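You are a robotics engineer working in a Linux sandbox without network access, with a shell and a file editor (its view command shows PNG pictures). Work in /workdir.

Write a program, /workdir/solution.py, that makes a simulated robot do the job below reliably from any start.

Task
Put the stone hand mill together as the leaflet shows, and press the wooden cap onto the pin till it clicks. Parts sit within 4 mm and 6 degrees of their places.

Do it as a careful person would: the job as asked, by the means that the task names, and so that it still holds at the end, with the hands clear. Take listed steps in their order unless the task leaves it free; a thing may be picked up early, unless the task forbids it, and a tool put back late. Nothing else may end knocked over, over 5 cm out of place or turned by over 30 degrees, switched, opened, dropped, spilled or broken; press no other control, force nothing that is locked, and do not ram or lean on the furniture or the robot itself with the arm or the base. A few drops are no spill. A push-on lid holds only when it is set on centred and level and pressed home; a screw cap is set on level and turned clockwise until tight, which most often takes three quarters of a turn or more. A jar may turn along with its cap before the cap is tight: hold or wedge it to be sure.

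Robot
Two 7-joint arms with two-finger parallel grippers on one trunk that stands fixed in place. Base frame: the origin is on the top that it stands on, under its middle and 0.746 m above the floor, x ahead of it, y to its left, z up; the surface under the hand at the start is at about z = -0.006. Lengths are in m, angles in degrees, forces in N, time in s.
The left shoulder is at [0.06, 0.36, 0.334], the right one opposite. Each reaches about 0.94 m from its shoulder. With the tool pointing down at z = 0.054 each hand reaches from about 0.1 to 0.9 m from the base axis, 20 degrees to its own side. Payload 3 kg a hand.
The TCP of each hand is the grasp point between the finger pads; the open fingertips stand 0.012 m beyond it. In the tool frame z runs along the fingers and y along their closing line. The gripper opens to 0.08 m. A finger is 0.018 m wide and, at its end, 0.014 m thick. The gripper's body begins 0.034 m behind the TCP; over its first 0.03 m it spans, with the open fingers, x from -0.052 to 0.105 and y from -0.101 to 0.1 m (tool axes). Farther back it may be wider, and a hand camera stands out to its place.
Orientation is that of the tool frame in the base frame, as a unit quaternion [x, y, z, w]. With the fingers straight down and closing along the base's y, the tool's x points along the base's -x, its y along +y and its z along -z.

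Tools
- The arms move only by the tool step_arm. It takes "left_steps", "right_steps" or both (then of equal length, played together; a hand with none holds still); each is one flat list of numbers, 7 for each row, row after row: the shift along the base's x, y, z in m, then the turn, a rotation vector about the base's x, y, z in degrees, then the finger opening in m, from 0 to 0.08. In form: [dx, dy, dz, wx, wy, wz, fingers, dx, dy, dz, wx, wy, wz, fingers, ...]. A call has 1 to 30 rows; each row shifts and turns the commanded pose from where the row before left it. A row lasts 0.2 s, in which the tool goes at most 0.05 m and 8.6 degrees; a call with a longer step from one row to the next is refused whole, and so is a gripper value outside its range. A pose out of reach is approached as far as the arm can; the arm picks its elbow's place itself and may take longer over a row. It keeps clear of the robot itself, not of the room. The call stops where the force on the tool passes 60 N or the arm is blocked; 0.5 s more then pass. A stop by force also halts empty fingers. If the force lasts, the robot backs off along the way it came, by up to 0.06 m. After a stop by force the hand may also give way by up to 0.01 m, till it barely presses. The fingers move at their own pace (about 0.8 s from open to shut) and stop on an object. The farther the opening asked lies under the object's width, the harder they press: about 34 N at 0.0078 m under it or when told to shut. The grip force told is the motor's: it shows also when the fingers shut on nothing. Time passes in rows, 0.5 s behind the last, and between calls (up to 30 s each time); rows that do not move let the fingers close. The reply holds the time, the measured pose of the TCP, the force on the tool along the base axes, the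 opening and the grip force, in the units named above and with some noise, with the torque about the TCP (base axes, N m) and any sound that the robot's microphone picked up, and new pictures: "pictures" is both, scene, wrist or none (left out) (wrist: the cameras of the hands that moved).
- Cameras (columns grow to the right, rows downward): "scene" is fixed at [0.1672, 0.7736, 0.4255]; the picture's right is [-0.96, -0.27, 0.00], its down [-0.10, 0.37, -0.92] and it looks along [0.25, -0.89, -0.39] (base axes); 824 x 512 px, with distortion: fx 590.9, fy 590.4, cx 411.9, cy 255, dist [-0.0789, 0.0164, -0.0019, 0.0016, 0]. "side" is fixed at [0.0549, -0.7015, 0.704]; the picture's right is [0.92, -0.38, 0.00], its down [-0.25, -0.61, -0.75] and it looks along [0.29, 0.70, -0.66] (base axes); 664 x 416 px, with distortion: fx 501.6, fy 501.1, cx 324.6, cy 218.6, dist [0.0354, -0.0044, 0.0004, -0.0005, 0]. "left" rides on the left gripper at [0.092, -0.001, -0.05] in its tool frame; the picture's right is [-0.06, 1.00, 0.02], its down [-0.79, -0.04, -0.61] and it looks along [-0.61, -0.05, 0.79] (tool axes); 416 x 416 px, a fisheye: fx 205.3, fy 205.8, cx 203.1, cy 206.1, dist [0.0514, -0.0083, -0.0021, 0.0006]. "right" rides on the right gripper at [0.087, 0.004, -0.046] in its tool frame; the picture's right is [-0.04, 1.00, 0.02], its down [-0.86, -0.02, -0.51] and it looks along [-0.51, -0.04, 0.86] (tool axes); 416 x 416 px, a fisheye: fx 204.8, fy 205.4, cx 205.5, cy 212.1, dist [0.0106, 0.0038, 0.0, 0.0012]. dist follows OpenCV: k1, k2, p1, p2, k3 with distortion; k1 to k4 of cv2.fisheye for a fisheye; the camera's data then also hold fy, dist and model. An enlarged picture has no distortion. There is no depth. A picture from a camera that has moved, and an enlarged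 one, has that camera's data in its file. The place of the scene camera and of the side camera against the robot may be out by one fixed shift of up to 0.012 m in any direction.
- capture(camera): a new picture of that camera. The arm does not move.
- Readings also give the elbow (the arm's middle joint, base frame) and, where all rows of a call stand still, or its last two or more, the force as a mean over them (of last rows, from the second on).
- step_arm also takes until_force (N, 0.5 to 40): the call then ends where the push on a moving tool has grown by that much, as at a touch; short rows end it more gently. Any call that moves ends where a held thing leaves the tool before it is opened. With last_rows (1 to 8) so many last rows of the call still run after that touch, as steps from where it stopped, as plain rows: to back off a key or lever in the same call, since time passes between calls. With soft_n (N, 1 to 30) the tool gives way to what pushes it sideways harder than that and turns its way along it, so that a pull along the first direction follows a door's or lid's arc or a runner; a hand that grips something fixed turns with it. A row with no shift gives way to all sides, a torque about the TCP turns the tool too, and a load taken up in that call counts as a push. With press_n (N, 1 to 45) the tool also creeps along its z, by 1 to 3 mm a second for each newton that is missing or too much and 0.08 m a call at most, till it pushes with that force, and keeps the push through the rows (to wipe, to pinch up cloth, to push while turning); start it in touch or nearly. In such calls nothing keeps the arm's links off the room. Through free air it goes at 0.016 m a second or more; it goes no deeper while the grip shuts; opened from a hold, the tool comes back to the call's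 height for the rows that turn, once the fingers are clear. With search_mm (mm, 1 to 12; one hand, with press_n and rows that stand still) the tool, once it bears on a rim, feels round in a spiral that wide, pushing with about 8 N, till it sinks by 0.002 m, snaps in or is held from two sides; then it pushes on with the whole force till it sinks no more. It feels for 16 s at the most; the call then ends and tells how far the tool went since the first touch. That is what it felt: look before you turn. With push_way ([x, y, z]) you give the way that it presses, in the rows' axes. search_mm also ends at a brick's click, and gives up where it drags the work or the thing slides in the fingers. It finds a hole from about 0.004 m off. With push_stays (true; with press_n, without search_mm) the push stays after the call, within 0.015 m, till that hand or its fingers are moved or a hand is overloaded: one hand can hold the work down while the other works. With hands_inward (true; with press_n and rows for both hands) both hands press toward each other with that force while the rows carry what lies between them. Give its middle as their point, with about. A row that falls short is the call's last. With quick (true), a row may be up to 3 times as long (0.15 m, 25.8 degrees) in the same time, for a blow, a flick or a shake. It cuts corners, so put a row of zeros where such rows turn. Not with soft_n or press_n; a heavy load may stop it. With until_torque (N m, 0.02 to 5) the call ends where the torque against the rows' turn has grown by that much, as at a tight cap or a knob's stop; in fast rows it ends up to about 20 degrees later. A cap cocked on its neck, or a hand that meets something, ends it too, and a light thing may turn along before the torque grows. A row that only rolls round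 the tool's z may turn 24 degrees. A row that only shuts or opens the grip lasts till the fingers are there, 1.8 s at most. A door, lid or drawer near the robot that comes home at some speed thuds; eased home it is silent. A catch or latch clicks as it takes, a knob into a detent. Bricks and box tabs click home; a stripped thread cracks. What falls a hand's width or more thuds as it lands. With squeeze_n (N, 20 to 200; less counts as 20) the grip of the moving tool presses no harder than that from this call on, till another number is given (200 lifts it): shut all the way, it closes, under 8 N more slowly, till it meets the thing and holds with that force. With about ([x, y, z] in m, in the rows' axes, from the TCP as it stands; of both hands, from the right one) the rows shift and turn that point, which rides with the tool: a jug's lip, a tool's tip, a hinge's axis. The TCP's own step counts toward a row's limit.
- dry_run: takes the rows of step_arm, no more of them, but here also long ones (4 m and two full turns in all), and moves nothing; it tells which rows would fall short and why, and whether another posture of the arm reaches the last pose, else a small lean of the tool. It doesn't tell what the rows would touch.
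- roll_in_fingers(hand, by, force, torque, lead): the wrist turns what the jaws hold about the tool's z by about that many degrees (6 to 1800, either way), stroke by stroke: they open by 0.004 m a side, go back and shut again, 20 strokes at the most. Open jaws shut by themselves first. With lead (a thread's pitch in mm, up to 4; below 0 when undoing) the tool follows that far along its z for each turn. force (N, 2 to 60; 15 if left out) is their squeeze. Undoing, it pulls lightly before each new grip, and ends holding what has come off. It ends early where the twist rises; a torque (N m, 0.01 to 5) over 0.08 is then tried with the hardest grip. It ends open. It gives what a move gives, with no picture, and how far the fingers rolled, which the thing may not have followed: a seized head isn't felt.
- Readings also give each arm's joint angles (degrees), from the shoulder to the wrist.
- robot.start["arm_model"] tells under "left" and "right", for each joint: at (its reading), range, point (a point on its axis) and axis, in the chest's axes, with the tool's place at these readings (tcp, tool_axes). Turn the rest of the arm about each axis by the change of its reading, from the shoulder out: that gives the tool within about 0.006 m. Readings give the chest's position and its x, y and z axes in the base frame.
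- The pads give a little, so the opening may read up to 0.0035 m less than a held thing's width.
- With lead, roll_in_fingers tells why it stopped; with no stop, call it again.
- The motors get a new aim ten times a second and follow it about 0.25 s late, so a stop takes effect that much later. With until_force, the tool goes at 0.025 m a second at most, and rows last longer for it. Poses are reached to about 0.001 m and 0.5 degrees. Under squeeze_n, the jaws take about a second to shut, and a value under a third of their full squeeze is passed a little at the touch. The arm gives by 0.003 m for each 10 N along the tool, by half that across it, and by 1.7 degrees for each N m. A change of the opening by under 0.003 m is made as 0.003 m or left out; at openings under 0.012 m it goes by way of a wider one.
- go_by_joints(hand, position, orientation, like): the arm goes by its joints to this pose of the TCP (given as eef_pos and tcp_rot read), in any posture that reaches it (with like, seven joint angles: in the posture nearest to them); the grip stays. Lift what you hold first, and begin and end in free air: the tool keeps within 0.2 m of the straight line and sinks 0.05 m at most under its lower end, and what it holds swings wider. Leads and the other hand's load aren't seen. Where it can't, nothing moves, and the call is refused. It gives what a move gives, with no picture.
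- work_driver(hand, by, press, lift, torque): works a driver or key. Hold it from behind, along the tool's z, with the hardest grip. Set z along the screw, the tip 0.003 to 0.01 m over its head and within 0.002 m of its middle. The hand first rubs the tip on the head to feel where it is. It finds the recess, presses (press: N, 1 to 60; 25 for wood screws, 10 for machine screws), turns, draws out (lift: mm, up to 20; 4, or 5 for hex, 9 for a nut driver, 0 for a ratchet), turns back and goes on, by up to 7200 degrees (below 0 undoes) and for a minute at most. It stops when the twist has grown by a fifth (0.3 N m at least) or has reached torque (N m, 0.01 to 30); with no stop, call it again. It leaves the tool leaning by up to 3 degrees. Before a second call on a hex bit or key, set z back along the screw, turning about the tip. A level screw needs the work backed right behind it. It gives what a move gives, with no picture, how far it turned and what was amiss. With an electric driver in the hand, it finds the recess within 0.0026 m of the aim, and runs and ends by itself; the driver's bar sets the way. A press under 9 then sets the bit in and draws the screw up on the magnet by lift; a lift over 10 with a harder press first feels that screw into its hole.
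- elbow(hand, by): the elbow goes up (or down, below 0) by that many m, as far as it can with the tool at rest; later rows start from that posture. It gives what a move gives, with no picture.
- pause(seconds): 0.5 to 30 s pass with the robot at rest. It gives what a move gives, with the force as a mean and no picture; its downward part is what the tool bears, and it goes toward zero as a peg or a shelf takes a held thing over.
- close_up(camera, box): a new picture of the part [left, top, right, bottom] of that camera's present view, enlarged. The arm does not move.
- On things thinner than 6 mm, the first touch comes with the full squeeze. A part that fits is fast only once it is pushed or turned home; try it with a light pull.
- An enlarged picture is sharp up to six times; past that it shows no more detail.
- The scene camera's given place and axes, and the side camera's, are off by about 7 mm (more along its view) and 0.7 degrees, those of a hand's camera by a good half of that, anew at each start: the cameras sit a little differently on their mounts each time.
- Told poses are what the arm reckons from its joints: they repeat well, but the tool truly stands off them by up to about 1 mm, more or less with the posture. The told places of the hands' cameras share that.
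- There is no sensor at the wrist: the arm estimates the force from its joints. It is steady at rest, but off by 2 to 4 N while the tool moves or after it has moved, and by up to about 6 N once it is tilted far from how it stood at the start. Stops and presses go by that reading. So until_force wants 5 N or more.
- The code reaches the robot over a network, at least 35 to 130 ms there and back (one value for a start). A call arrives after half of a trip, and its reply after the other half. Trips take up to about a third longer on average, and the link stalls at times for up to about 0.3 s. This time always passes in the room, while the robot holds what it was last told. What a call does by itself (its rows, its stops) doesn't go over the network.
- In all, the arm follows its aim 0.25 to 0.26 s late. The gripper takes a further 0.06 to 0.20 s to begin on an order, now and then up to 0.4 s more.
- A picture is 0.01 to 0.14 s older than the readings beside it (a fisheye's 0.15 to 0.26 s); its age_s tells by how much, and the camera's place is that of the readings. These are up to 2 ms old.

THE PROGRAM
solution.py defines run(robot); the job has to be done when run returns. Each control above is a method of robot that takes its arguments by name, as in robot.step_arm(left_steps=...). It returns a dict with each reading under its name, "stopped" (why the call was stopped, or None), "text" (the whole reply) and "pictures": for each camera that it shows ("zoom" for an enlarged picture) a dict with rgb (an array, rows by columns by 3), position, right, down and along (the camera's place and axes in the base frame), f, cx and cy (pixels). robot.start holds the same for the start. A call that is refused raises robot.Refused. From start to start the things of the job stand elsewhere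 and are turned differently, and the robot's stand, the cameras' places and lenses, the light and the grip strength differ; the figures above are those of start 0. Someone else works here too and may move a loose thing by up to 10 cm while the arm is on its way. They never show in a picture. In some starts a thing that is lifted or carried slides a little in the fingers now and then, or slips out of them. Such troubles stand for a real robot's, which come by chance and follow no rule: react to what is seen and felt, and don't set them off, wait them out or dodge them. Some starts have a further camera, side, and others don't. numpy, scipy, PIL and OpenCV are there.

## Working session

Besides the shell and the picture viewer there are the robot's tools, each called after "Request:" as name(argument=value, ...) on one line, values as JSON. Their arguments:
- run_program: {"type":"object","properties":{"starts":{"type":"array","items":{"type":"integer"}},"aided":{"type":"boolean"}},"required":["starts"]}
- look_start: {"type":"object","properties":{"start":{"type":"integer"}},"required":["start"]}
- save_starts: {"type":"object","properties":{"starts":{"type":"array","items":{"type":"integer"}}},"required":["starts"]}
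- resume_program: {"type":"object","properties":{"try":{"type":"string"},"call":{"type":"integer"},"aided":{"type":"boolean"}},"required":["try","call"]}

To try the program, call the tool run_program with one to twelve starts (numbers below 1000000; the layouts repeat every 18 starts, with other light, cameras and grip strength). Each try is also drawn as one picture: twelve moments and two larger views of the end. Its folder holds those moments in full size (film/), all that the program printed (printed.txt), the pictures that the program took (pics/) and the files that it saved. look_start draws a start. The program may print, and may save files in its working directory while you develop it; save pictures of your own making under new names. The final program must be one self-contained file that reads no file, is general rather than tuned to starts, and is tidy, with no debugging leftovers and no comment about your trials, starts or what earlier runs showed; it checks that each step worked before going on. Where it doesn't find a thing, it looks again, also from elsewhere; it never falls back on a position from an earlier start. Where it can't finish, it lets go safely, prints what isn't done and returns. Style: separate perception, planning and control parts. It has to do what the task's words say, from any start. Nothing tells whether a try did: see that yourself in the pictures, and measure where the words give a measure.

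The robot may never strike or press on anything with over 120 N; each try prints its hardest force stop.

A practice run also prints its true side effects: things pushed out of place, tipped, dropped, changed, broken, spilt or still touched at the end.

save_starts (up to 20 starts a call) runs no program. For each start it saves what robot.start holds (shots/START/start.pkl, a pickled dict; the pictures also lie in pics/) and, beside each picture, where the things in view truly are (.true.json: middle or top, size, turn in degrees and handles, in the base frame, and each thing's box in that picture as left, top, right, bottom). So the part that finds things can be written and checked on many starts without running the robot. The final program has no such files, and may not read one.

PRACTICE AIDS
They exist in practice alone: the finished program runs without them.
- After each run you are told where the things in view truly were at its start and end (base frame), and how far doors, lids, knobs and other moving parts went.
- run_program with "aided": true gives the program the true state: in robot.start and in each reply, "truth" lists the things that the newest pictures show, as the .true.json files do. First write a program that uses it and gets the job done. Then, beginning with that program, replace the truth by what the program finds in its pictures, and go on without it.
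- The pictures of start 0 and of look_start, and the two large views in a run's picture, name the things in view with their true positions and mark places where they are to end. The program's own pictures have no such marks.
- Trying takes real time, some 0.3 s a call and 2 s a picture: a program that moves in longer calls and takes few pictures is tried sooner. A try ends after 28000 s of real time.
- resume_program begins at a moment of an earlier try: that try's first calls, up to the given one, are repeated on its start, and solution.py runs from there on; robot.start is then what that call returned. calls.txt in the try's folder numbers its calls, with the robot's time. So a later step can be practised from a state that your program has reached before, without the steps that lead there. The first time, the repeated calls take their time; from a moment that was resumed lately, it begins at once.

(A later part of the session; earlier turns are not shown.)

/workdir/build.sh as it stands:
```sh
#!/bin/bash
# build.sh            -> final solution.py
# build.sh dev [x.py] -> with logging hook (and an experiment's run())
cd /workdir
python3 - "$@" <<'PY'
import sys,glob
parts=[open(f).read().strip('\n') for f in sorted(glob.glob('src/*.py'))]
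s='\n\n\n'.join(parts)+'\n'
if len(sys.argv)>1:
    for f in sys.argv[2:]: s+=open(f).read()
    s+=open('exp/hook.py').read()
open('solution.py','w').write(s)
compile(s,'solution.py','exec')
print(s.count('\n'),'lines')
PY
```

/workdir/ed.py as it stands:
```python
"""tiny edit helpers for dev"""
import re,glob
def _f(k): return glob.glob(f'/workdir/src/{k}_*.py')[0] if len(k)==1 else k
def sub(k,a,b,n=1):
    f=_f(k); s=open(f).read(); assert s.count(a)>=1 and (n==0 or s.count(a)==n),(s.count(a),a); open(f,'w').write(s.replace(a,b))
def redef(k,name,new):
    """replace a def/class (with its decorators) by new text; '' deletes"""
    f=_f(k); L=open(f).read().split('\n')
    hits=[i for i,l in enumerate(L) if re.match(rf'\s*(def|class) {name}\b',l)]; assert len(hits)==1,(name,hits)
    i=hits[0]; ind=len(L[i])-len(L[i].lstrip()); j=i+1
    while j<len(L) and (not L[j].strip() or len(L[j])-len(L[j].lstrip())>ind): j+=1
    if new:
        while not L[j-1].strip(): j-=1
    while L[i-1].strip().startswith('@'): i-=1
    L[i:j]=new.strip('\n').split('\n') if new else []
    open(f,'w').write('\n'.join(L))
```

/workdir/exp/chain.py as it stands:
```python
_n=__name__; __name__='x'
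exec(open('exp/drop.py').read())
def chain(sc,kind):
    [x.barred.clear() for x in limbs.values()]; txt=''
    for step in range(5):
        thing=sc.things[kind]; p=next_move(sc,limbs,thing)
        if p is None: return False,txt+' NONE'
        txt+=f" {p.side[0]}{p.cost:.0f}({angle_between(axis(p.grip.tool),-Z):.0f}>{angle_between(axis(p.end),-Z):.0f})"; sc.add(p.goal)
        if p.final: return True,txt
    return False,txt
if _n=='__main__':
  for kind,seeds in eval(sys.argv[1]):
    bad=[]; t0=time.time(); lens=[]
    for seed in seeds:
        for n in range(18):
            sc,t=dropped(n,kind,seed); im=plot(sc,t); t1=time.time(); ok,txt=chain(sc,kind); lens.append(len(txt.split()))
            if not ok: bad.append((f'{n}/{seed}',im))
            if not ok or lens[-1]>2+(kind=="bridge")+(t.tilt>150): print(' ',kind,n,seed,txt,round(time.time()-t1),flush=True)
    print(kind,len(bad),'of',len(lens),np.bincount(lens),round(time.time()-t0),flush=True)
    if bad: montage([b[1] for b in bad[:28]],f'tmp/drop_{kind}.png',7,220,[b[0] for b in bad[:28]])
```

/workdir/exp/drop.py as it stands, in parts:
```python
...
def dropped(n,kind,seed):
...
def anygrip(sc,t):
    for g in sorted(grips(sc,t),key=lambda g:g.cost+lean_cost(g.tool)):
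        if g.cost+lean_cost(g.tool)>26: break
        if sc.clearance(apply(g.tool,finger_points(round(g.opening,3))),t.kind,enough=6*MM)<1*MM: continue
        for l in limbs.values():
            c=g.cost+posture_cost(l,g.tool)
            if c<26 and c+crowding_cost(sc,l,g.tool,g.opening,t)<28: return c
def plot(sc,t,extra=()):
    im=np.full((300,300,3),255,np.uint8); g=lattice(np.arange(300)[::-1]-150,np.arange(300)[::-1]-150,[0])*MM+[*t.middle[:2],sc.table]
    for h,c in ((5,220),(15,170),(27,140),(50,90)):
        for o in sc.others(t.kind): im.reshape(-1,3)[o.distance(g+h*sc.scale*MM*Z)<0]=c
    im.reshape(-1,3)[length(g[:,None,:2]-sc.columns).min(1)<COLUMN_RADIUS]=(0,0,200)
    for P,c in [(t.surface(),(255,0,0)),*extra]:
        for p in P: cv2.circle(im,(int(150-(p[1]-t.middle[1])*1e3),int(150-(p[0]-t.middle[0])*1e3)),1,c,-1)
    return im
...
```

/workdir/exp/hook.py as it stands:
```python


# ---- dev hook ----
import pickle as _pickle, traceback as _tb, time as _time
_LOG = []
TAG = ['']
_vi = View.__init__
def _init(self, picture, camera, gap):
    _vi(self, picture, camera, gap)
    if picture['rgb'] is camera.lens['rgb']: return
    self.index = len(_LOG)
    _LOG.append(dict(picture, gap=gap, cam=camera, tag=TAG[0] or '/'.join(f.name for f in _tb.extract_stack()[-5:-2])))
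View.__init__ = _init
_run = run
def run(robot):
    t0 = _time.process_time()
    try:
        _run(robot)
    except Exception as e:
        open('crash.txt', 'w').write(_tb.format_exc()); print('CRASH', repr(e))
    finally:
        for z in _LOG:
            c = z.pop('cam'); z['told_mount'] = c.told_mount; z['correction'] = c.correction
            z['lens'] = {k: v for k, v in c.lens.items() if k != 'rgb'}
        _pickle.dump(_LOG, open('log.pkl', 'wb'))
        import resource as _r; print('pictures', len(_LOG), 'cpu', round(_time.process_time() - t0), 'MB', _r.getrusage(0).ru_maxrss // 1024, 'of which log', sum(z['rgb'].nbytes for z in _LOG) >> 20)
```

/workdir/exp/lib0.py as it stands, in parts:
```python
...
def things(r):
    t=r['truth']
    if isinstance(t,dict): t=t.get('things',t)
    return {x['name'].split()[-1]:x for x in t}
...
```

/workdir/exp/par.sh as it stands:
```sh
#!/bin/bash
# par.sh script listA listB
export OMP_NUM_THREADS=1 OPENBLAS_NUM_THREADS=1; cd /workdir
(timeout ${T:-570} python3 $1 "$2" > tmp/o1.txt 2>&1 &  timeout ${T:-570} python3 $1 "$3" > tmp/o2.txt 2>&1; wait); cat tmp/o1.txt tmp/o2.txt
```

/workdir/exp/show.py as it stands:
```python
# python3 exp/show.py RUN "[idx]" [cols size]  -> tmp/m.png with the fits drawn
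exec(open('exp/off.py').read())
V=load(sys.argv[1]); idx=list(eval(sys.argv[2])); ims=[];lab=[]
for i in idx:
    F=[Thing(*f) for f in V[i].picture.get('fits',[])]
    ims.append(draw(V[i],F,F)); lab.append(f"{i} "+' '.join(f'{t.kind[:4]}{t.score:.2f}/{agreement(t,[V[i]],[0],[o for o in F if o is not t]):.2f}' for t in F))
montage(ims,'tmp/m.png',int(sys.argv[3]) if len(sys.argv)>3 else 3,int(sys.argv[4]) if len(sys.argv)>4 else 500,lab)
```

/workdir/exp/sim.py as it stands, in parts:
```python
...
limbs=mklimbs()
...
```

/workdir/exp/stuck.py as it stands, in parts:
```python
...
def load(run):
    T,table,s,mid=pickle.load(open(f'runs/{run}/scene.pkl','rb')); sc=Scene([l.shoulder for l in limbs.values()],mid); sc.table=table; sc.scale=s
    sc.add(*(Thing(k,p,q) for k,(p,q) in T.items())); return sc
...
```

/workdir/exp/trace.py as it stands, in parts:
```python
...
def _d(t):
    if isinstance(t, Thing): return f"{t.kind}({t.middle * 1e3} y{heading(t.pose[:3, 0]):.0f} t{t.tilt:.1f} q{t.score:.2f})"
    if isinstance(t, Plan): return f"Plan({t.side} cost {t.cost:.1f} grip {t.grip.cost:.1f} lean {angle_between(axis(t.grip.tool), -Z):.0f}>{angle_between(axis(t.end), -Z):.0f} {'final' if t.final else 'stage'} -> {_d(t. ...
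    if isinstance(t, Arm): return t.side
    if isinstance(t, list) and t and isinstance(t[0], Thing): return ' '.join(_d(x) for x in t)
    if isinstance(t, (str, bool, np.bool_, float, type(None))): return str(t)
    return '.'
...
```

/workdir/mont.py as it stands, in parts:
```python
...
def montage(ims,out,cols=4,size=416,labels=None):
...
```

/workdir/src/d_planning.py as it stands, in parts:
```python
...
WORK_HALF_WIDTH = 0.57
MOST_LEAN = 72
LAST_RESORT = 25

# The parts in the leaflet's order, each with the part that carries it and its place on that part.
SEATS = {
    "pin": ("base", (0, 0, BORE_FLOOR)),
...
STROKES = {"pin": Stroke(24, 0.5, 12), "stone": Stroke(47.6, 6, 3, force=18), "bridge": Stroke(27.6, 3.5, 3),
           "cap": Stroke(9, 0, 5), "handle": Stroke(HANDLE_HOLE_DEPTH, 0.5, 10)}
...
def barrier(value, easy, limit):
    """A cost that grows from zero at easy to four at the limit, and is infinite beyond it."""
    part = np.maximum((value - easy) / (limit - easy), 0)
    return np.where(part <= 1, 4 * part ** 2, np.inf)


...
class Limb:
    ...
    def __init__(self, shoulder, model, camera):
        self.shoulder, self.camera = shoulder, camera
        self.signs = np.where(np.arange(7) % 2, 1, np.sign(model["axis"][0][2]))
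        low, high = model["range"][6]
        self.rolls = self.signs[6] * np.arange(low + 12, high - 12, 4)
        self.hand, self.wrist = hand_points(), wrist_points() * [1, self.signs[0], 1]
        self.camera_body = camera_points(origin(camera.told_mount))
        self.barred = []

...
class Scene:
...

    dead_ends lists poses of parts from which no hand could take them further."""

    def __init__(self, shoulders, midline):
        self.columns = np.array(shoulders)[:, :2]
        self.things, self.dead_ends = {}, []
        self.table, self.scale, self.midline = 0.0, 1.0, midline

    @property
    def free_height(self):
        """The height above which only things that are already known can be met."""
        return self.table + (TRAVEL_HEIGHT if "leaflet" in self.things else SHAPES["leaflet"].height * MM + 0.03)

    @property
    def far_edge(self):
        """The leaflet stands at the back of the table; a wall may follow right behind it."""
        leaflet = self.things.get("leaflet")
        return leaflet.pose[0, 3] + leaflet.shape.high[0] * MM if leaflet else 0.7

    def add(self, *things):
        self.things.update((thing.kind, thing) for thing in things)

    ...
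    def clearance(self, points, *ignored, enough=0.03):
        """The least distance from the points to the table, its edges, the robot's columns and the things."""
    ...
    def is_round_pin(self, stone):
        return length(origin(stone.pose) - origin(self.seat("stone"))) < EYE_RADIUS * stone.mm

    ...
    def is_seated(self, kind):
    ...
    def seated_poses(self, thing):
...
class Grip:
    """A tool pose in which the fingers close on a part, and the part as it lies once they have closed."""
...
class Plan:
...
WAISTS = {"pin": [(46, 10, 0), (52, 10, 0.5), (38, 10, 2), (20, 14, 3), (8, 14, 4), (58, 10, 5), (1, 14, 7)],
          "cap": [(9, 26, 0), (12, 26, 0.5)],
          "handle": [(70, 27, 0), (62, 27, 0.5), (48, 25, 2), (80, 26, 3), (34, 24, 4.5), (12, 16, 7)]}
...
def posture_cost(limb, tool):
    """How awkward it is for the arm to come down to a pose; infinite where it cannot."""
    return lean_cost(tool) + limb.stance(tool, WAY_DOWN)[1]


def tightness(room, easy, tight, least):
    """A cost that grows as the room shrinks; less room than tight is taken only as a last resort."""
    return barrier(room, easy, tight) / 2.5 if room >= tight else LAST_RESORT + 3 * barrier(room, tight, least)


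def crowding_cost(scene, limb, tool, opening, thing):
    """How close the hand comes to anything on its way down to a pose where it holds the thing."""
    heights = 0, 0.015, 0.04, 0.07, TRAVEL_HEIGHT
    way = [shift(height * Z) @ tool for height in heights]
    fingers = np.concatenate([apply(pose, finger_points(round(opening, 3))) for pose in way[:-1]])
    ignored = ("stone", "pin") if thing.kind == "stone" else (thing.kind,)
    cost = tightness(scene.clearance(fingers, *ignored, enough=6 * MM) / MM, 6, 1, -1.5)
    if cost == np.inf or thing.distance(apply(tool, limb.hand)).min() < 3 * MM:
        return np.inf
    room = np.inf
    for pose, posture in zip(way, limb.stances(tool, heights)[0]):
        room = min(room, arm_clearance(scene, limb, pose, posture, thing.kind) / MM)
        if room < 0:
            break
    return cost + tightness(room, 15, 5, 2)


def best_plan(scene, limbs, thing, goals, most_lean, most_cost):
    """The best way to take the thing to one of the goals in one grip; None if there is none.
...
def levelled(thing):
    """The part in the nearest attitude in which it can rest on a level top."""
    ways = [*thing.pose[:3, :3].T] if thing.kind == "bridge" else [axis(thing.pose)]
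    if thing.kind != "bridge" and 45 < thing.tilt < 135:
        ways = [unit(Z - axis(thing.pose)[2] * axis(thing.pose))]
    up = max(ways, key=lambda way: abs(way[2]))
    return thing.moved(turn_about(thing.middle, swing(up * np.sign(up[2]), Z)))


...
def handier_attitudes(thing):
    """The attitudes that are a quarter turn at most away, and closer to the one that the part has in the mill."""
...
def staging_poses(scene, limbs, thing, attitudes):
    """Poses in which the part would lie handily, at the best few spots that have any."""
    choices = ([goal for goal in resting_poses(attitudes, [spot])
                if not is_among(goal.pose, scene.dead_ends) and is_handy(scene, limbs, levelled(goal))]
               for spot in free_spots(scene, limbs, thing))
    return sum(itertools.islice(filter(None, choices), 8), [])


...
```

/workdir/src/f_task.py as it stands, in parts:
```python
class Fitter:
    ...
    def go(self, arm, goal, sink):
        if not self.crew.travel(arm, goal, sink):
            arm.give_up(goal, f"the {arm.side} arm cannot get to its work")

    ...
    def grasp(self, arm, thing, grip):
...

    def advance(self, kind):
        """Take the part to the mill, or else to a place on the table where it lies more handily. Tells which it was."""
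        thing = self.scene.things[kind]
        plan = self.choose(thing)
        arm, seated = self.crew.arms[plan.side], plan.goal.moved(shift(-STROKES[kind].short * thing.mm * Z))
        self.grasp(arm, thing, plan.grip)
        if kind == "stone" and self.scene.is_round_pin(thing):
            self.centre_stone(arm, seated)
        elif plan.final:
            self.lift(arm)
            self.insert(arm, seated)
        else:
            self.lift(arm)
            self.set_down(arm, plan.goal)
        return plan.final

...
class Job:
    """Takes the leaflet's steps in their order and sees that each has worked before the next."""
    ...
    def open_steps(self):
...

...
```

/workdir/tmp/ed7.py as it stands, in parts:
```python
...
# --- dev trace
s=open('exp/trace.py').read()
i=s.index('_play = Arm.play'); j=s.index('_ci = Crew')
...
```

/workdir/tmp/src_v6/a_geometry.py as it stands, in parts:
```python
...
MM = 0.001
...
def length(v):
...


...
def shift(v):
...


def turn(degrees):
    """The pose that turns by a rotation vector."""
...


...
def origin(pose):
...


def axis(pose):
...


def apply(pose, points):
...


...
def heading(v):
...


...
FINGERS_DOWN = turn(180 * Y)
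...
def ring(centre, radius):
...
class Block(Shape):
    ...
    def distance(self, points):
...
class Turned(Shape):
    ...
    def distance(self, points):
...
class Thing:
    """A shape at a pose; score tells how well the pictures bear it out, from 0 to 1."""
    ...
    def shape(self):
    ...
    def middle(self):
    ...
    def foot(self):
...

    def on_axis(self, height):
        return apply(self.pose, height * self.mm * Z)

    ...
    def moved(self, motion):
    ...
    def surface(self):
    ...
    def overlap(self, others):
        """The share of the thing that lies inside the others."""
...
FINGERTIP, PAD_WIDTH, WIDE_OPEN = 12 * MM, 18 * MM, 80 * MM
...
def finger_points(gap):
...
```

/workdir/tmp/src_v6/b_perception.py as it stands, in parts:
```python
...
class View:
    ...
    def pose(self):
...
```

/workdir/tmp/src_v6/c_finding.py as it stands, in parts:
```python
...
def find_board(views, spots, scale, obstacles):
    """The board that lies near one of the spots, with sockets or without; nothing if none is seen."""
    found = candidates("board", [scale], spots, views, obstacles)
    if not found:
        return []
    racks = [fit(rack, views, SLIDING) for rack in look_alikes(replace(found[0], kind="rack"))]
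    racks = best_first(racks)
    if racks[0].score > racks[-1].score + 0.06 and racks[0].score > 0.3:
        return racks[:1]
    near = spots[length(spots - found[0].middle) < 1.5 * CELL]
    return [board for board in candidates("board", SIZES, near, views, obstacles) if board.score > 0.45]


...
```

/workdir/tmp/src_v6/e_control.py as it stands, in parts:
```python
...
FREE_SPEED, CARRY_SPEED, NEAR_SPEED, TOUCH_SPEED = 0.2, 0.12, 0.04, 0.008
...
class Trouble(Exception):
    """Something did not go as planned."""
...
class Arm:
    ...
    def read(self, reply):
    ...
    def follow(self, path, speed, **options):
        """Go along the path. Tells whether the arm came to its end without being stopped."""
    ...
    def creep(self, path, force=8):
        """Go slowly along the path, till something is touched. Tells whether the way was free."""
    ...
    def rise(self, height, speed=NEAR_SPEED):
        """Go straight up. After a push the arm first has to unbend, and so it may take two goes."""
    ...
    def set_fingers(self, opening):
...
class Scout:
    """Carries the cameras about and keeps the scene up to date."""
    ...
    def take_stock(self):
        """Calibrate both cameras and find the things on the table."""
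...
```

```bash
cd /workdir && cp -r src tmp/src_v7 && cat > tmp/e2.py <<'E'
exec(open('ed.py').read())
sub('c','racks[0].score > 0.3:','racks[0].score > 0.36:')
sub('d','LAST_RESORT = 25\n','')
redef('d','tightness','')
sub('d','cost = tightness(scene.clearance(fingers, *ignored, enough=6 * MM) / MM, 6, 1, -1.5)','cost = barrier(scene.clearance(fingers, *ignored, enough=6 * MM) / MM, 6, 1)')
sub('d','return cost + tightness(room, 15, 5, 2)','return (cost + barrier(room, 15, 5)) / 2.5')
redef('d','next_move','''
def summits(thing):
    """Points on top of a low part on which a fingertip can bear."""
    if thing.kind == "bridge":
        top = np.array([*thing.middle[:2], thing.surface()[:, 2].max()])
        return [top + offset * thing.mm * thing.pose[:3, 0] * (X + Y) for offset in (0, 30, -30)]
    if not thing.can_roll:
        return [thing.middle + thing.shape.height * thing.mm / 2 * Z]
    return [thing.on_axis(height) + diameter * thing.mm / 2 * Z
            for height, diameter, _ in WAISTS[thing.kind] if diameter > 1.7 * thing.shape.radius]


def drag_plans(scene, thing):
    """Ways to draw a part out of a tight spot under the shut fingertips; the more room they win, the less they cost.

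    A part that rolls goes only half as far as the fingers, which have to stop before they run off it."""
    def hindrance(moved):
        return sum(np.mean(other.distance(halo + moved) < 0) for other in others)

    others, outline = scene.others(thing.kind), thing.surface()[::7] * (X + Y) + thing.foot[2] * Z
    halo = np.concatenate([outline + offset * MM for height, radius in ((4, 15), (12, 22), (26, 28), (55, 60))
                           for offset in ring(height * Z, radius)])
    ahead = heading(axis(thing.pose) if thing.can_roll else thing.pose[:3, 0])
    across = thing.can_roll * apply(turn(ahead * Z), Y)
    for angle, lead in itertools.product(range(0, 360, 30), (-6 * MM, 0, 6 * MM)):
        way = apply(turn((ahead + angle) * Z), X)
        lag = (way @ across) * across / 2
        stroke = min(0.04, (PAD_WIDTH / 2 + MM - lead) / (length(lag) + 1e-9))
        goal = thing.moved(shift(stroke * (way - lag)))
        left = hindrance(goal.middle - thing.middle) / (hindrance(0) + 1e-9)
        if 0 < hindrance(0) and left < 0.9 and goal.overlap(others) < thing.overlap(others) + 0.002:
            for summit, yaw in itertools.product(summits(thing), range(0, 360, 30)):
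                tool = shift(summit + lead * way + FINGERTIP * Z) @ turn((ahead + yaw) * Z) @ FINGERS_DOWN
                yield Plan("", Grip(tool, thing.moved(shift(-stroke * lag)), 0, 0, 0), goal, 20 * left)


def best_drag(scene, limbs, thing):
    best = Plan("", None, thing, np.inf)
    for plan, side in itertools.product(sorted(drag_plans(scene, thing), key=lambda plan: plan.cost), limbs):
        cost = plan.cost + posture_cost(limbs[side], plan.grip.tool)
        for tool in (plan.grip.tool, plan.end):
            if cost < best.cost:
                cost += crowding_cost(scene, limbs[side], tool, 0, thing)
        if cost < best.cost:
            best = replace(plan, side=side, cost=cost)
    return best if best.grip else None


def next_move(scene, limbs, thing):
    """The plan that takes a part into its seat, or else to a place from which it can be taken further."""
    def staged(attitudes, most_cost):
        return best_plan(scene, limbs, thing, staging_poses(scene, limbs, thing, attitudes), 62, most_cost)

    lifted = shift(STROKES[thing.kind].short * thing.mm * Z)
    seats = [goal.moved(lifted) for goal in scene.seated_poses(thing)]
    most_lean, most_cost = (47, 10) if thing.kind == "bridge" else (MOST_LEAN, AWKWARD)
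    direct = best_plan(scene, limbs, thing, seats, most_lean, most_cost)
    if direct:
        return replace(direct, final=True)
    if thing.kind == "stone" and scene.is_round_pin(thing):
        return None
    plan = staged(handier_attitudes(thing), AWKWARD)
    if plan:
        return plan
    scene.dead_ends.append(thing.pose)
    plan = staged([levelled(thing)], 2 * AWKWARD)
    if thing.kind == "stone" or thing.is_tall or (plan and plan.grip.cost < SHAKY):
        return plan
    return best_drag(scene, limbs, thing) or plan
''')
sub('d','MOST_LEAN = 72\n','MOST_LEAN = 72\n\n# The costs above which a whole move, and a grip, are taken only if nothing else will do.\nAWKWARD, SHAKY = 24, 9\n')
sub('a','''    def on_axis(self, height):''','''    @property
    def can_roll(self):
        return isinstance(self.shape, Turned) and 45 < self.tilt < 135

    def on_axis(self, height):''')
sub('d','if thing.kind != "bridge" and 45 < thing.tilt < 135:','if thing.can_roll:')
sub('f','''    def advance(self, kind):''','''    def drag(self, arm, plan):
        """Draw a part out of a tight spot under the shut fingertips."""
        arm.set_fingers(0)
        self.go(arm, shift(0.015 * Z) @ plan.grip.tool, 0.02)
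        arm.limb.barred.append(plan.grip.tool)
        if arm.creep([shift(-6 * MM * Z) @ plan.grip.tool], 6):
            raise Trouble(f"the fingers did not meet the {plan.goal.kind}")
        arm.follow([shift(origin(plan.end) - origin(plan.grip.tool)) @ arm.command], TOUCH_SPEED, press_n=6)
        self.scene.add(plan.goal)
        arm.rise(0.03)

    def advance(self, kind):''')
sub('f','''        self.grasp(arm, thing, plan.grip)
''','''        if plan.grip.opening == 0:
            self.drag(arm, plan)
            return False
        self.grasp(arm, thing, plan.grip)
''')
sub('exp/chain.py','range(5)','range(7)')
sub('exp/chain.py','''txt+=f" {p.side[0]}''','''txt+=f" {'DRAG' if p.grip.opening==0 else ''}{p.side[0]}''')
sub('exp/chain.py','''if not ok or lens''','''if not ok or 'DRAG' in txt or lens''')
sub('exp/trace.py',"{'final' if t.final else 'stage'}","{'final' if t.final else 'stage' if t.grip.opening else 'DRAG'}")
E
python3 tmp/e2.py; ./build.sh; T=3000 exp/par.sh exp/chain.py "[('pin',range(1)),('handle',range(1))]" "[('cap',range(1)),('bridge',range(1))]"
```

```text
2202 lines
Still running in the background as job /tmp/bash_jobs.1000/ece50d85ee65 (pid 12722).
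```

```bash
cd /workdir && cat tmp/o1.txt tmp/o2.txt; ls -la tmp/drop_*.png
```

```text
  pin 2 0  DRAGl5(0>0) DRAGr10(0>0) NONE 82
  pin 6 0  l3(0>0) l2(0>0) r18(22>68) 23
  pin 16 0  DRAGr12(0>0) r20(44>46) 29
pin 1 of 18 [ 0  6 10  2] 326
  handle 1 0  l11(22>18) r0(0>0) r18(22>68) 34
  handle 5 0  DRAGr0(0>0) r14(0>4) l15(33>57) 37
handle 0 of 18 [ 0 14  2  2] 140
  cap 0 0  NONE 24
  cap 1 0  NONE 40
  cap 14 0  DRAGl8(0>0) r20(44>46) 26
cap 2 of 18 [0 9 5 4] 320
  bridge 15 0  r1(0>0) l14(44>46) l12(44>46) l3(0>0) 33
bridge 0 of 18 [ 0  4  3 10  1] 302
-rw-r--r-- 1 agent agent 35952 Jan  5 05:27 tmp/drop_bridge.png
-rw-r--r-- 1 agent agent 11454 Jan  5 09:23 tmp/drop_cap.png
-rw-r--r-- 1 agent agent 15655 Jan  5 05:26 tmp/drop_handle.png
-rw-r--r-- 1 agent agent 15048 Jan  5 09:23 tmp/drop_pin.png
```

```bash
cd /workdir && cat > tmp/c2.py <<'E'
_m=__name__; __name__='x'
exec(open('exp/stuck.py').read()); exec('def plot'+open('exp/drop.py').read().split('def plot')[1].split("if __name__")[0])
ims=[];lab=[]
for c in eval(sys.argv[1]):
    if len(c)==3: sc,t=dropped(c[1],c[0],c[2])
    else: sc=load(c[0]); t=sc.things[c[1]]
    [x.barred.clear() for x in limbs.values()]
    for step in range(4):
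        t=sc.things[t.kind]; t0=time.time(); p=best_drag(sc,limbs,t)
        ex=[(p.goal.surface(),(255,160,0)),(apply(p.grip.tool,finger_points(0)[finger_points(0)[:,2]>0.011]),(0,160,0))] if p else []
        ims.append(plot(sc,t,ex)); lab.append(f'{c[0][-6:]} {c[1]} {p and round(p.cost,1)}'); print(c,step,np.round(t.middle,3),round(sc.midline,3),p and p.cost,round(time.time()-t0,1))
        if not p: break
        sc.add(p.goal)
        if anygrip(sc,p.goal): print('  free'); break
montage(ims,f'tmp/c2_{len(eval(sys.argv[1])[0])}.png',5,260,lab)
E
exp/par.sh tmp/c2.py "[('pin',2,0),('cap',0,0),('cap',1,0)]" "[('040_start100','pin'),('040_start106','handle'),('040_start102','handle'),('040_start103','pin'),('037_start78','bridge')]"; python3 -c "
import cv2,numpy as np
a=[cv2.imread(f'/workdir/tmp/c2_{i}.png') for i in (3,2)]; cv2.imwrite('/workdir/tmp/m.png',np.vstack(a))"
```

```text
('pin', 2, 0) 0 [ 0.415 -0.021 -0.   ] 0.055 5.303059578126158 3.4
('pin', 2, 0) 1 [ 0.418 -0.061 -0.   ] 0.055 9.987555645506927 2.2
('pin', 2, 0) 2 [ 0.415 -0.075 -0.   ] 0.055 None 1.8
('cap', 0, 0) 0 [ 0.529 -0.258  0.007] -0.005 None 2.8
('cap', 1, 0) 0 [ 0.264 -0.245  0.01 ] 0.097 None 2.0
('040_start100', 'pin') 0 [ 0.379 -0.178  0.004] -0.093 8.957393670004192 3.1
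  free
('040_start106', 'handle') 0 [ 0.474 -0.037  0.006] 0.063 3.260577313889468 3.2
  free
('040_start102', 'handle') 0 [ 0.291 -0.524  0.007] 0.05 None 1.9
('040_start103', 'pin') 0 [ 0.057  0.012 -0.002] 0.032 None 1.8
Traceback (most recent call last):
  File "/workdir/tmp/c2.py", line 6, in <module>
    else: sc=load(c[0]); t=sc.things[c[1]]
             ~~~~^^^^^^
  File "<string>", line 3, in load
FileNotFoundError: [Errno 2] No such file or directory: 'runs/037_start78/scene.pkl'[ WARN:0@0.011] global loadsave.cpp:275 findDecoder imread_('/workdir/tmp/c2_2.png'): can't open/read file: check file path/integrity
Traceback (most recent call last):
  File "<string>", line 3, in <module>
    a=[cv2.imread(f'/workdir/tmp/c2_{i}.png') for i in (3,2)]; cv2.imwrite('/workdir/tmp/m.png',np.vstack(a))
                                                                                                ~~~~~~~~~^^^
ValueError: all the input arrays must have same number of dimensions, but the array at index 0 has 3 dimension(s) and the array at index 1 has 2 dimension(s)
```

```bash
cd /workdir && python3 tmp/c2.py "[('040_start100','pin'),('040_start106','handle'),('040_start102','handle'),('040_start103','pin')]" >/dev/null; python3 -c "
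import cv2,numpy as np
a=[cv2.imread(f'/workdir/tmp/c2_{i}.png') for i in (3,2)]; cv2.imwrite('/workdir/tmp/m2.png',np.vstack(a))"; grep "identify handle" runs/040_start102/trace.txt | tail -3 | cut -c1-120;  grep "identify pin" runs/040_start103/trace.txt | tail -3 | cut -c1-120
```

```text
[182s c128 p37]   identify handle([ 266.9 -306.9    6.3] y-120 t85.9 q0.79) 2.1s
[1646s c936 p236]   identify handle([ 290.8 -524.2    6.9] y-154 t86.1 q0.74) 4.1s
[1697s c960 p244]   identify handle([ 290.8 -524.3    7.1] y-153 t86.9 q0.75) 1.3s
[383s c221 p63]   identify pin([53.6 -2.1 -4. ] y71 t98.0 q0.32) 3.2s
[400s c233 p69]   identify pin([348.6 159.8  -7. ] y-30 t89.0 q0.19) 2.7s
[452s c249 p76]   identify pin([57.2 12.4 -1.6] y-95 t89.0 q0.60) 2.6s
```

View /workdir/tmp/m2.png

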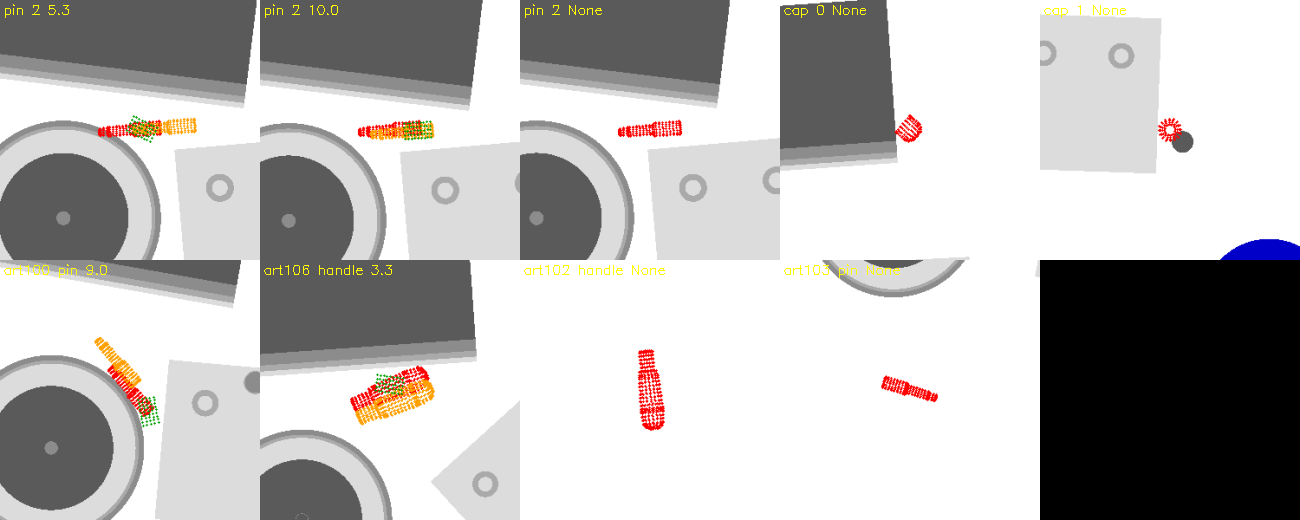

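```bash
cd /workdir && cat > tmp/e3.py <<'E'
exec(open('ed.py').read())
sub('d','((4, 15), (12, 22), (26, 28), (55, 60))','HAND_ROOM')
sub('d','''def summits(thing):''','''# The room that a hand needs round a low part: heights, and the radius at each (mm).
HAND_ROOM = [(4, 15), (12, 22), (26, 28), (55, 60), (60, 105)]


def summits(thing):''')
sub('d','for height, diameter, _ in WAISTS[thing.kind] if diameter > 1.7 * thing.shape.radius]','for height, diameter, _ in WAISTS[thing.kind] if diameter > 1.7 * thing.shape.radius and height > 5]')
sub('d','left < 0.9 and','left < 0.95 and')
E
python3 tmp/e3.py; ./build.sh dev exp/trace.py; grep "advance\|DROP" runs/040_start106/trace.txt | tail -4;  grep "advance\|DROP" runs/040_start101/trace.txt | tail -4; python3 tmp/c2.py "[('pin',2,0),('040_start100','pin')]"
```

```text
2303 lines
[1119s c684 p167] > advance handle
[1154s c701 p170] DROP handle [71.4 31.   0. ]
[1223s c751 p185] > advance handle
[1280s c777 p194] > advance handle
[737s c438 p106] > advance cap
[786s c458 p109] DROP cap [77.3 -3.4  0. ]
[857s c503 p121] > advance cap
[1023s c576 p141] > advance cap
('pin', 2, 0) 0 [ 0.415 -0.021 -0.   ] 0.055 11.2707965462794 3.4
('pin', 2, 0) 1 [ 0.418 -0.061 -0.   ] 0.055 16.825238994667078 2.5
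('pin', 2, 0) 2 [ 0.415 -0.075 -0.   ] 0.055 None 2.0
('040_start100', 'pin') 0 [ 0.379 -0.178  0.004] -0.093 15.62603410116604 3.3
('040_start100', 'pin') 1 [ 0.382 -0.181  0.004] -0.093 11.139320829568241 2.9
  free
```

Request:
resume_program(try="040_start106", call=751, aided=true)

```text
start 106: the program ran to its end; ended at 1839 s after 450 calls; force stops 0; side effects: none; picture: runs/041_start106/film.png
truly, at the start (base frame, m): stone mill base middle [0.324, 0.065, 0.023], turned -85.0 degrees; steel pivot pin middle [0.368, -0.123, 0.037], turned 159.0 degrees; upper millstone middle [0.315, 0.29, 0.019], turned 138.0 degrees; wooden bridge middle [0.235, -0.188, 0.011], turned 127.0 degrees; wooden mill handle middle [0.333, -0.296, 0.05], turned -118.0 degrees; wooden pin cap middle [0.409, -0.083, 0.005], turned -179.0 degrees; beech socket board middle [0.362, -0.209, 0.006], turned -48.0 degrees; hand mill leaflet middle [0.586, 0.076, 0.127], turned -87.0 degrees; square beech board middle [0.302, 0.269, -0.001], turned -80.0 degrees
truly, at the end (base frame, m): stone mill base middle [0.324, 0.065, 0.023], turned -85.0 degrees; steel pivot pin middle [0.324, 0.064, 0.061], turned -68.0 degrees; upper millstone middle [0.323, 0.065, 0.061], turned 74.0 degrees; wooden bridge middle [0.324, 0.065, 0.075], turned 74.0 degrees; wooden mill handle middle [0.474, -0.036, 0.006], turned 1.0 degrees; wooden pin cap middle [0.324, 0.064, 0.097], turned -90.0 degrees
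Trouble: the base could not be measured.
Trouble: the left arm was stopped on its way.
Trouble: the base could not be measured.
Trouble: the base could not be measured.
Trouble: the base could not be measured.
Trouble: the base could not be measured.
Trouble: the base could not be measured.
Trouble: the base could not be measured.
Trouble: the base could not be measured.
Trouble: the base could not be measured.
Trouble: the base could not be measured.
Trouble: the base could not be measured.
Trouble: the base could not be measured.
Trouble: the base could not be measured.
Trouble: the base could not be measured.
Trouble: the base could not be measured.
Not done: the pin is not home.
Not done: the stone is not home.
Not done: the bridge is not home.
Not done: the cap is not home.
Not done: the handle is not home.
pictures 121 cpu 122 MB 256 of which log 59
```

```bash
cd /workdir && cat > exp/mkresume.py <<'E'
# python3 exp/mkresume.py RUN [kind x y z] -> tmp/resume.py (dev only: preloads what that run had measured)
import pickle,sys,numpy as np
run=sys.argv[1]; T,table,s,mid=pickle.load(open(f'runs/{run}/scene.pkl','rb')); L=pickle.load(open(f'runs/{run}/log.pkl','rb'))
cams={tuple(z['told_mount'][:3,3].round(4).tolist()):z['correction'].tolist() for z in L}
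T={k:(p.tolist(),float(q)) for k,(p,q) in T.items() if k not in sys.argv[2:]}
open('tmp/resume.py','w').write(f'''

def _stock(self):
    sc = self.scene; sc.table, sc.scale, sc.midline = {float(table)}, {float(s)}, {float(mid)}
    sc.add(*(Thing(k, np.array(p), q) for k, (p, q) in {T}.items()))
    C = {cams}
    for a in self.crew.arms.values(): a.camera.correction = np.array(C[min(C, key=lambda k: length(k - origin(a.camera.told_mount)))])
    self.crew.working = min(self.crew.arms.values(), key=lambda a: a.pose[2, 3])
Scout.take_stock = _stock
_ji = Job.__init__
def _j(self, robot):
    _ji(self, robot); self.scout.take_stock(); self.stock_taken = self.in_doubt = True; self.cap_pressed = self.scene.is_seated('cap')
    _first = self.open_steps()[0]; _os = self.open_steps; self.open_steps = lambda: [k for k in _os() if k == _first]
Job.__init__ = _j
Job.MOST_TROUBLES = 4
''')
E
python3 exp/mkresume.py 040_start106 && ./build.sh dev exp/trace.py tmp/resume.py
```

```text
2318 lines
```

Request:
resume_program(try="040_start106", call=751, aided=true)

```text
start 106: the program ran to its end; ended at 1603 s after 188 calls; force stops 0; side effects: none; picture: runs/042_start106/film.png
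truly, at the start (base frame, m): stone mill base middle [0.324, 0.065, 0.023], turned -85.0 degrees; steel pivot pin middle [0.368, -0.123, 0.037], turned 159.0 degrees; upper millstone middle [0.315, 0.29, 0.019], turned 138.0 degrees; wooden bridge middle [0.235, -0.188, 0.011], turned 127.0 degrees; wooden mill handle middle [0.333, -0.296, 0.05], turned -118.0 degrees; wooden pin cap middle [0.409, -0.083, 0.005], turned -179.0 degrees; beech socket board middle [0.362, -0.209, 0.006], turned -48.0 degrees; hand mill leaflet middle [0.586, 0.076, 0.127], turned -87.0 degrees; square beech board middle [0.302, 0.269, -0.001], turned -80.0 degrees
truly, at the end (base frame, m): stone mill base middle [0.324, 0.065, 0.023], turned -85.0 degrees; steel pivot pin middle [0.324, 0.064, 0.061], turned -68.0 degrees; upper millstone middle [0.323, 0.065, 0.061], turned 74.0 degrees; wooden bridge middle [0.324, 0.065, 0.075], turned 74.0 degrees; wooden mill handle middle [0.275, 0.079, 0.1], turned 48.0 degrees; wooden pin cap middle [0.324, 0.064, 0.097], turned -90.0 degrees
Trouble: the handle did not sit well in the fingers.
The mill is assembled, but the cap was not heard to click.
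pictures 47 cpu 139 MB 171 of which log 20
```

```bash
cd /workdir && grep  "identify\|choose\|!!\|find_held\|press_n\|until_force" runs/042_start106/trace.txt | cut -c1-190; python3 exp/mkresume.py 040_start100 && ./build.sh dev exp/trace.py tmp/resume.py
```

```text
[1235s c12 p2]   identify handle([474.1 -36.7   6.4] y-27 t86.4 q0.83) 2.2s
[1251s c29 p8]   choose Plan(left cost 10.9 grip 0.0 lean 0>0 DRAG -> handle([459.3 -42.8   6.4] y-27 t86.4 q0.83)) 25.9s
[1297s c36 p8]     l {'until_force': 6} ask [  0.   -0.1 -21. ] err [ 0.4 -0.7  7. ] z 31.9 F [ 1.7 -2.   0.7] gap 0.0  stopped in row 13 (left hand): force
[1301s c37 p8]     l {'press_n': 6} ask [0. 0. 0.] err [-30.7 -12.2  -1.4] z 30.5 F [2.1 0.1 2.5] gap 0.0  
[1315s c50 p11]   identify handle([458.8 -42.1   6. ] y-23 t86.1 q0.85) 2.3s
[1315s c50 p11]   choose Plan(right cost 13.9 grip 0.0 lean 0>0 DRAG -> handle([451.4 -65.4   6. ] y-23 t86.1 q0.85)) 31.9s
[1360s c56 p11]     r {'until_force': 6} ask [  0.  -0. -21.] err [0.1 0.3 6.5] z 33.0 F [-1.4 -1.4  0.9] gap 0.0  stopped in row 13 (right hand): force
[1365s c57 p11]     r {'press_n': 6} ask [0. 0. 0.] err [-21.6 -28.    0.1] z 33.1 F [-0.5  0.   6.9] gap 0.0  
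[1380s c70 p17]   identify handle([444.  -67.    6.6] y-52 t86.1 q0.82) 4.6s
[1380s c70 p17]   choose Plan(right cost 11.2 grip 0.0 lean 0>0 DRAG -> handle([436.8 -90.3   6.6] y-52 t86.1 q0.82)) 26.7s
[1421s c74 p17]     r {'until_force': 6} ask [ -0.1  -0.1 -20.9] err [0.4 0.2 5.5] z 33.2 F [ 0.1 -0.5  2.2] gap 0.0  stopped in row 13 (right hand): force
[1426s c75 p17]     r {'press_n': 6} ask [0. 0. 0.] err [-21.6 -28.5   0. ] z 33.2 F [-1.2  0.9  5.9] gap 0.0  
[1442s c88 p23]   identify handle([428.7 -89.3   6.7] y-31 t86.1 q0.85) 4.9s
[1442s c88 p23]   choose Plan(left cost 21.9 grip 9.4 lean 33>53 final -> handle([275.1  78.8 100.9] y103 t0.2 q0.85)) 7.5s
[1473s c97 p24]     l {'until_force': 8} ask [ -0.1   0.2 -33.7] err [-0.1 -0.5  0.2] z 15.1 F [ 0.2 -1.8  1.9] gap 66.9  
[1480s c105 p26]   find_held handle([450.9 -74.8  35.2] y-71 t86.6 q0.39) 1.1s
[1486s c106 p26]     l {'until_force': 6} ask [ -0.   -0.2 -30.1] err [ 0.5 -0.1  0.6] z 15.8 F [ 0.2 -2.4  1.2] gap 24.1  
[1490s c109 p26] !! the handle did not sit well in the fingers
[1502s c120 p29]   identify handle([450.8 -75.2   5.9] y-114 t85.9 q0.86) 2.4s
[1519s c138 p35]   choose Plan(left cost 16.2 grip 4.2 lean 44>42 final -> handle([275.2  79.  100.7] y149 t0.2 q0.86)) 2.7s
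[1546s c147 p36]     l {'until_force': 8} ask [  0.2   0.1 -31. ] err [ 0.1 -0.2  1.2] z 18.0 F [-0.2 -3.5 -0.3] gap 38.1  
[1551s c155 p38]   find_held handle([452.3 -75.   34.8] y-114 t85.9 q0.62) 1.2s
[1563s c164 p40]   find_held handle([263.1  79.5 136.8] y149 t0.3 q0.69) 0.3s
[1572s c166 p40]     l {'until_force': 8} ask [ -0.   -0.1 -24.3] err [0.1 0.  0.2] z 139.1 F [ 0.1 -0.8  0.6] gap 23.8  
2318 lines
```

Request:
resume_program(try="040_start100", call=218, aided=true)

```text
start 100: the program ran to its end; ended at 755 s after 173 calls; force stops 0; side effects: none; picture: runs/043_start100/film.png
truly, at the start (base frame, m): stone mill base middle [0.312, -0.088, 0.026], turned -93.0 degrees; steel pivot pin middle [0.363, -0.265, 0.04], turned 126.0 degrees; upper millstone middle [0.358, 0.152, 0.021], turned -26.0 degrees; wooden bridge middle [0.316, -0.463, 0.006], turned -32.0 degrees; wooden mill handle middle [0.175, -0.272, 0.009], turned 65.0 degrees; wooden pin cap middle [0.387, -0.323, 0.018], turned -103.0 degrees; hand mill leaflet middle [0.603, -0.1, 0.129], turned -100.0 degrees; beech socket board middle [0.313, -0.307, 0.009], turned -95.0 degrees; square beech board middle [0.322, 0.14, 0.001], turned -96.0 degrees
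truly, at the end (base frame, m): stone mill base middle [0.312, -0.088, 0.026], turned -93.0 degrees; steel pivot pin middle [0.312, -0.089, 0.065], turned 143.0 degrees; upper millstone middle [0.358, 0.152, 0.021], turned -26.0 degrees; wooden bridge middle [0.316, -0.463, 0.006], turned -32.0 degrees; wooden mill handle middle [0.175, -0.272, 0.009], turned 65.0 degrees; wooden pin cap middle [0.387, -0.323, 0.018], turned -103.0 degrees
The mill is assembled, but the cap was not heard to click.
pictures 33 cpu 143 MB 167 of which log 16
```

```bash
cd /workdir && grep  "identify\|choose\|!!\|find_held\|press_n" runs/043_start100/trace.txt | cut -c1-170; python3 exp/mkresume.py 040_start101 && ./build.sh dev exp/trace.py tmp/resume.py; python3 exp/show.py 040_start101 "[116,122,123,142,143]" 5 300
```

```text
[390s c11 p2]   identify pin([ 378.8 -178.1    3.5] y135 t90.1 q0.68) 2.4s
[404s c21 p5]   choose Plan(right cost 15.9 grip 0.0 lean 0>0 DRAG -> pin([ 381.5 -181.2    3.5] y135 t90.1 q0.68)) 28.5s
[446s c26 p5]     r {'press_n': 6} ask [0. 0. 0.] err [ 4.7 -5.9 -0.1] z 23.0 F [1.  2.  4.7] gap 0.0  
[458s c37 p8]   identify pin([ 381.5 -180.2    3.2] y139 t90.2 q0.75) 2.5s
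[458s c37 p8]   choose Plan(right cost 14.4 grip 0.0 lean 0>0 DRAG -> pin([ 387.6 -180.2    3.2] y139 t90.2 q0.75)) 31.7s
[504s c43 p8]     r {'press_n': 6} ask [0. 0. 0.] err [ 8.9 -2.3 -0.3] z 22.8 F [-1.9  0.5  6.6] gap 0.0  
[520s c57 p11]   identify pin([ 387.9 -181.1    3.6] y143 t90.2 q0.74) 2.4s
[520s c57 p11]   choose Plan(left cost 11.2 grip 0.0 lean 0>0 DRAG -> pin([ 403.2 -181.     3.6] y143 t90.2 q0.74)) 36.9s
[570s c65 p11]     l {'press_n': 6} ask [0. 0. 0.] err [22.9 -7.8  0.1] z 22.7 F [-3.5  0.   9.4] gap 0.0  
[592s c81 p14]   identify pin([ 400.8 -177.7    3.7] y130 t90.0 q0.73) 2.4s
[592s c81 p14]   choose Plan(left cost 12.6 grip 8.0 lean 22>22 stage -> pin([490.  264.9   3.6] y171 t90.0 q0.73)) 21.1s
[641s c100 p17]   find_held pin([ 401.1 -176.6   33.5] y136 t90.0 q0.79) 0.2s
[652s c106 p18]   find_held pin([489.5 265.   38.4] y106 t89.8 q0.81) 0.2s
[676s c123 p21]   identify pin([489.3 264.9   4. ] y1 t89.9 q0.76) 2.0s
[676s c123 p21]   choose Plan(left cost 19.9 grip 1.7 lean 22>68 final -> pin([312.2 -88.2  65.4] y85 t0.0 q0.76)) 3.7s
[702s c138 p24]   find_held pin([489.4 265.3  33. ] y-15 t90.1 q0.93) 0.1s
[712s c147 p26]   find_held pin([312.7 -46.7 103.3] y85 t3.2 q0.87) 0.2s
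2318 lines
```

View /workdir/tmp/m.png

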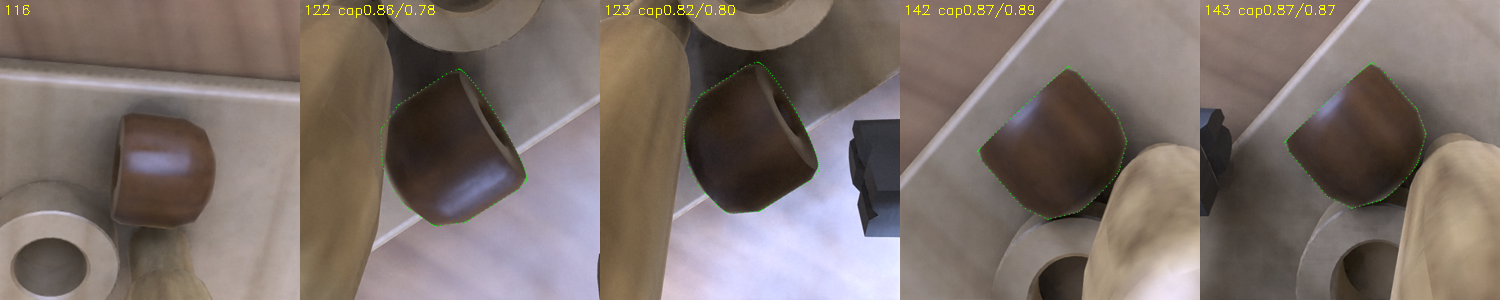

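Request:
resume_program(try="040_start101", call=503, aided=true)

```text
start 101: the program ran to its end; ended at 1267 s after 222 calls; force stops 0; side effects: none; picture: runs/044_start101/film.png
truly, at the start (base frame, m): stone mill base middle [0.294, 0.01, 0.023], turned -90.0 degrees; steel pivot pin middle [0.416, -0.241, 0.037], turned -62.0 degrees; upper millstone middle [0.301, 0.272, 0.019], turned -49.0 degrees; wooden bridge middle [0.421, -0.406, 0.009], turned -87.0 degrees; wooden mill handle middle [0.356, -0.317, 0.051], turned 125.0 degrees; wooden pin cap middle [0.199, -0.291, 0.005], turned 81.0 degrees; hand mill leaflet middle [0.604, -0.012, 0.126], turned -90.0 degrees; square beech board middle [0.296, 0.273, -0.002], turned -74.0 degrees; beech socket board middle [0.356, -0.268, 0.006], turned -111.0 degrees
truly, at the end (base frame, m): stone mill base middle [0.294, 0.009, 0.023], turned -90.0 degrees; steel pivot pin middle [0.294, 0.01, 0.062], turned -68.0 degrees; upper millstone middle [0.295, 0.009, 0.062], turned -120.0 degrees; wooden bridge middle [0.295, 0.01, 0.077], turned -120.0 degrees; wooden mill handle middle [0.356, -0.317, 0.051], turned 125.0 degrees; wooden pin cap middle [0.294, 0.01, 0.099], turned 140.0 degrees
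The mill is assembled.
pictures 66 cpu 135 MB 354 of which log 26
```

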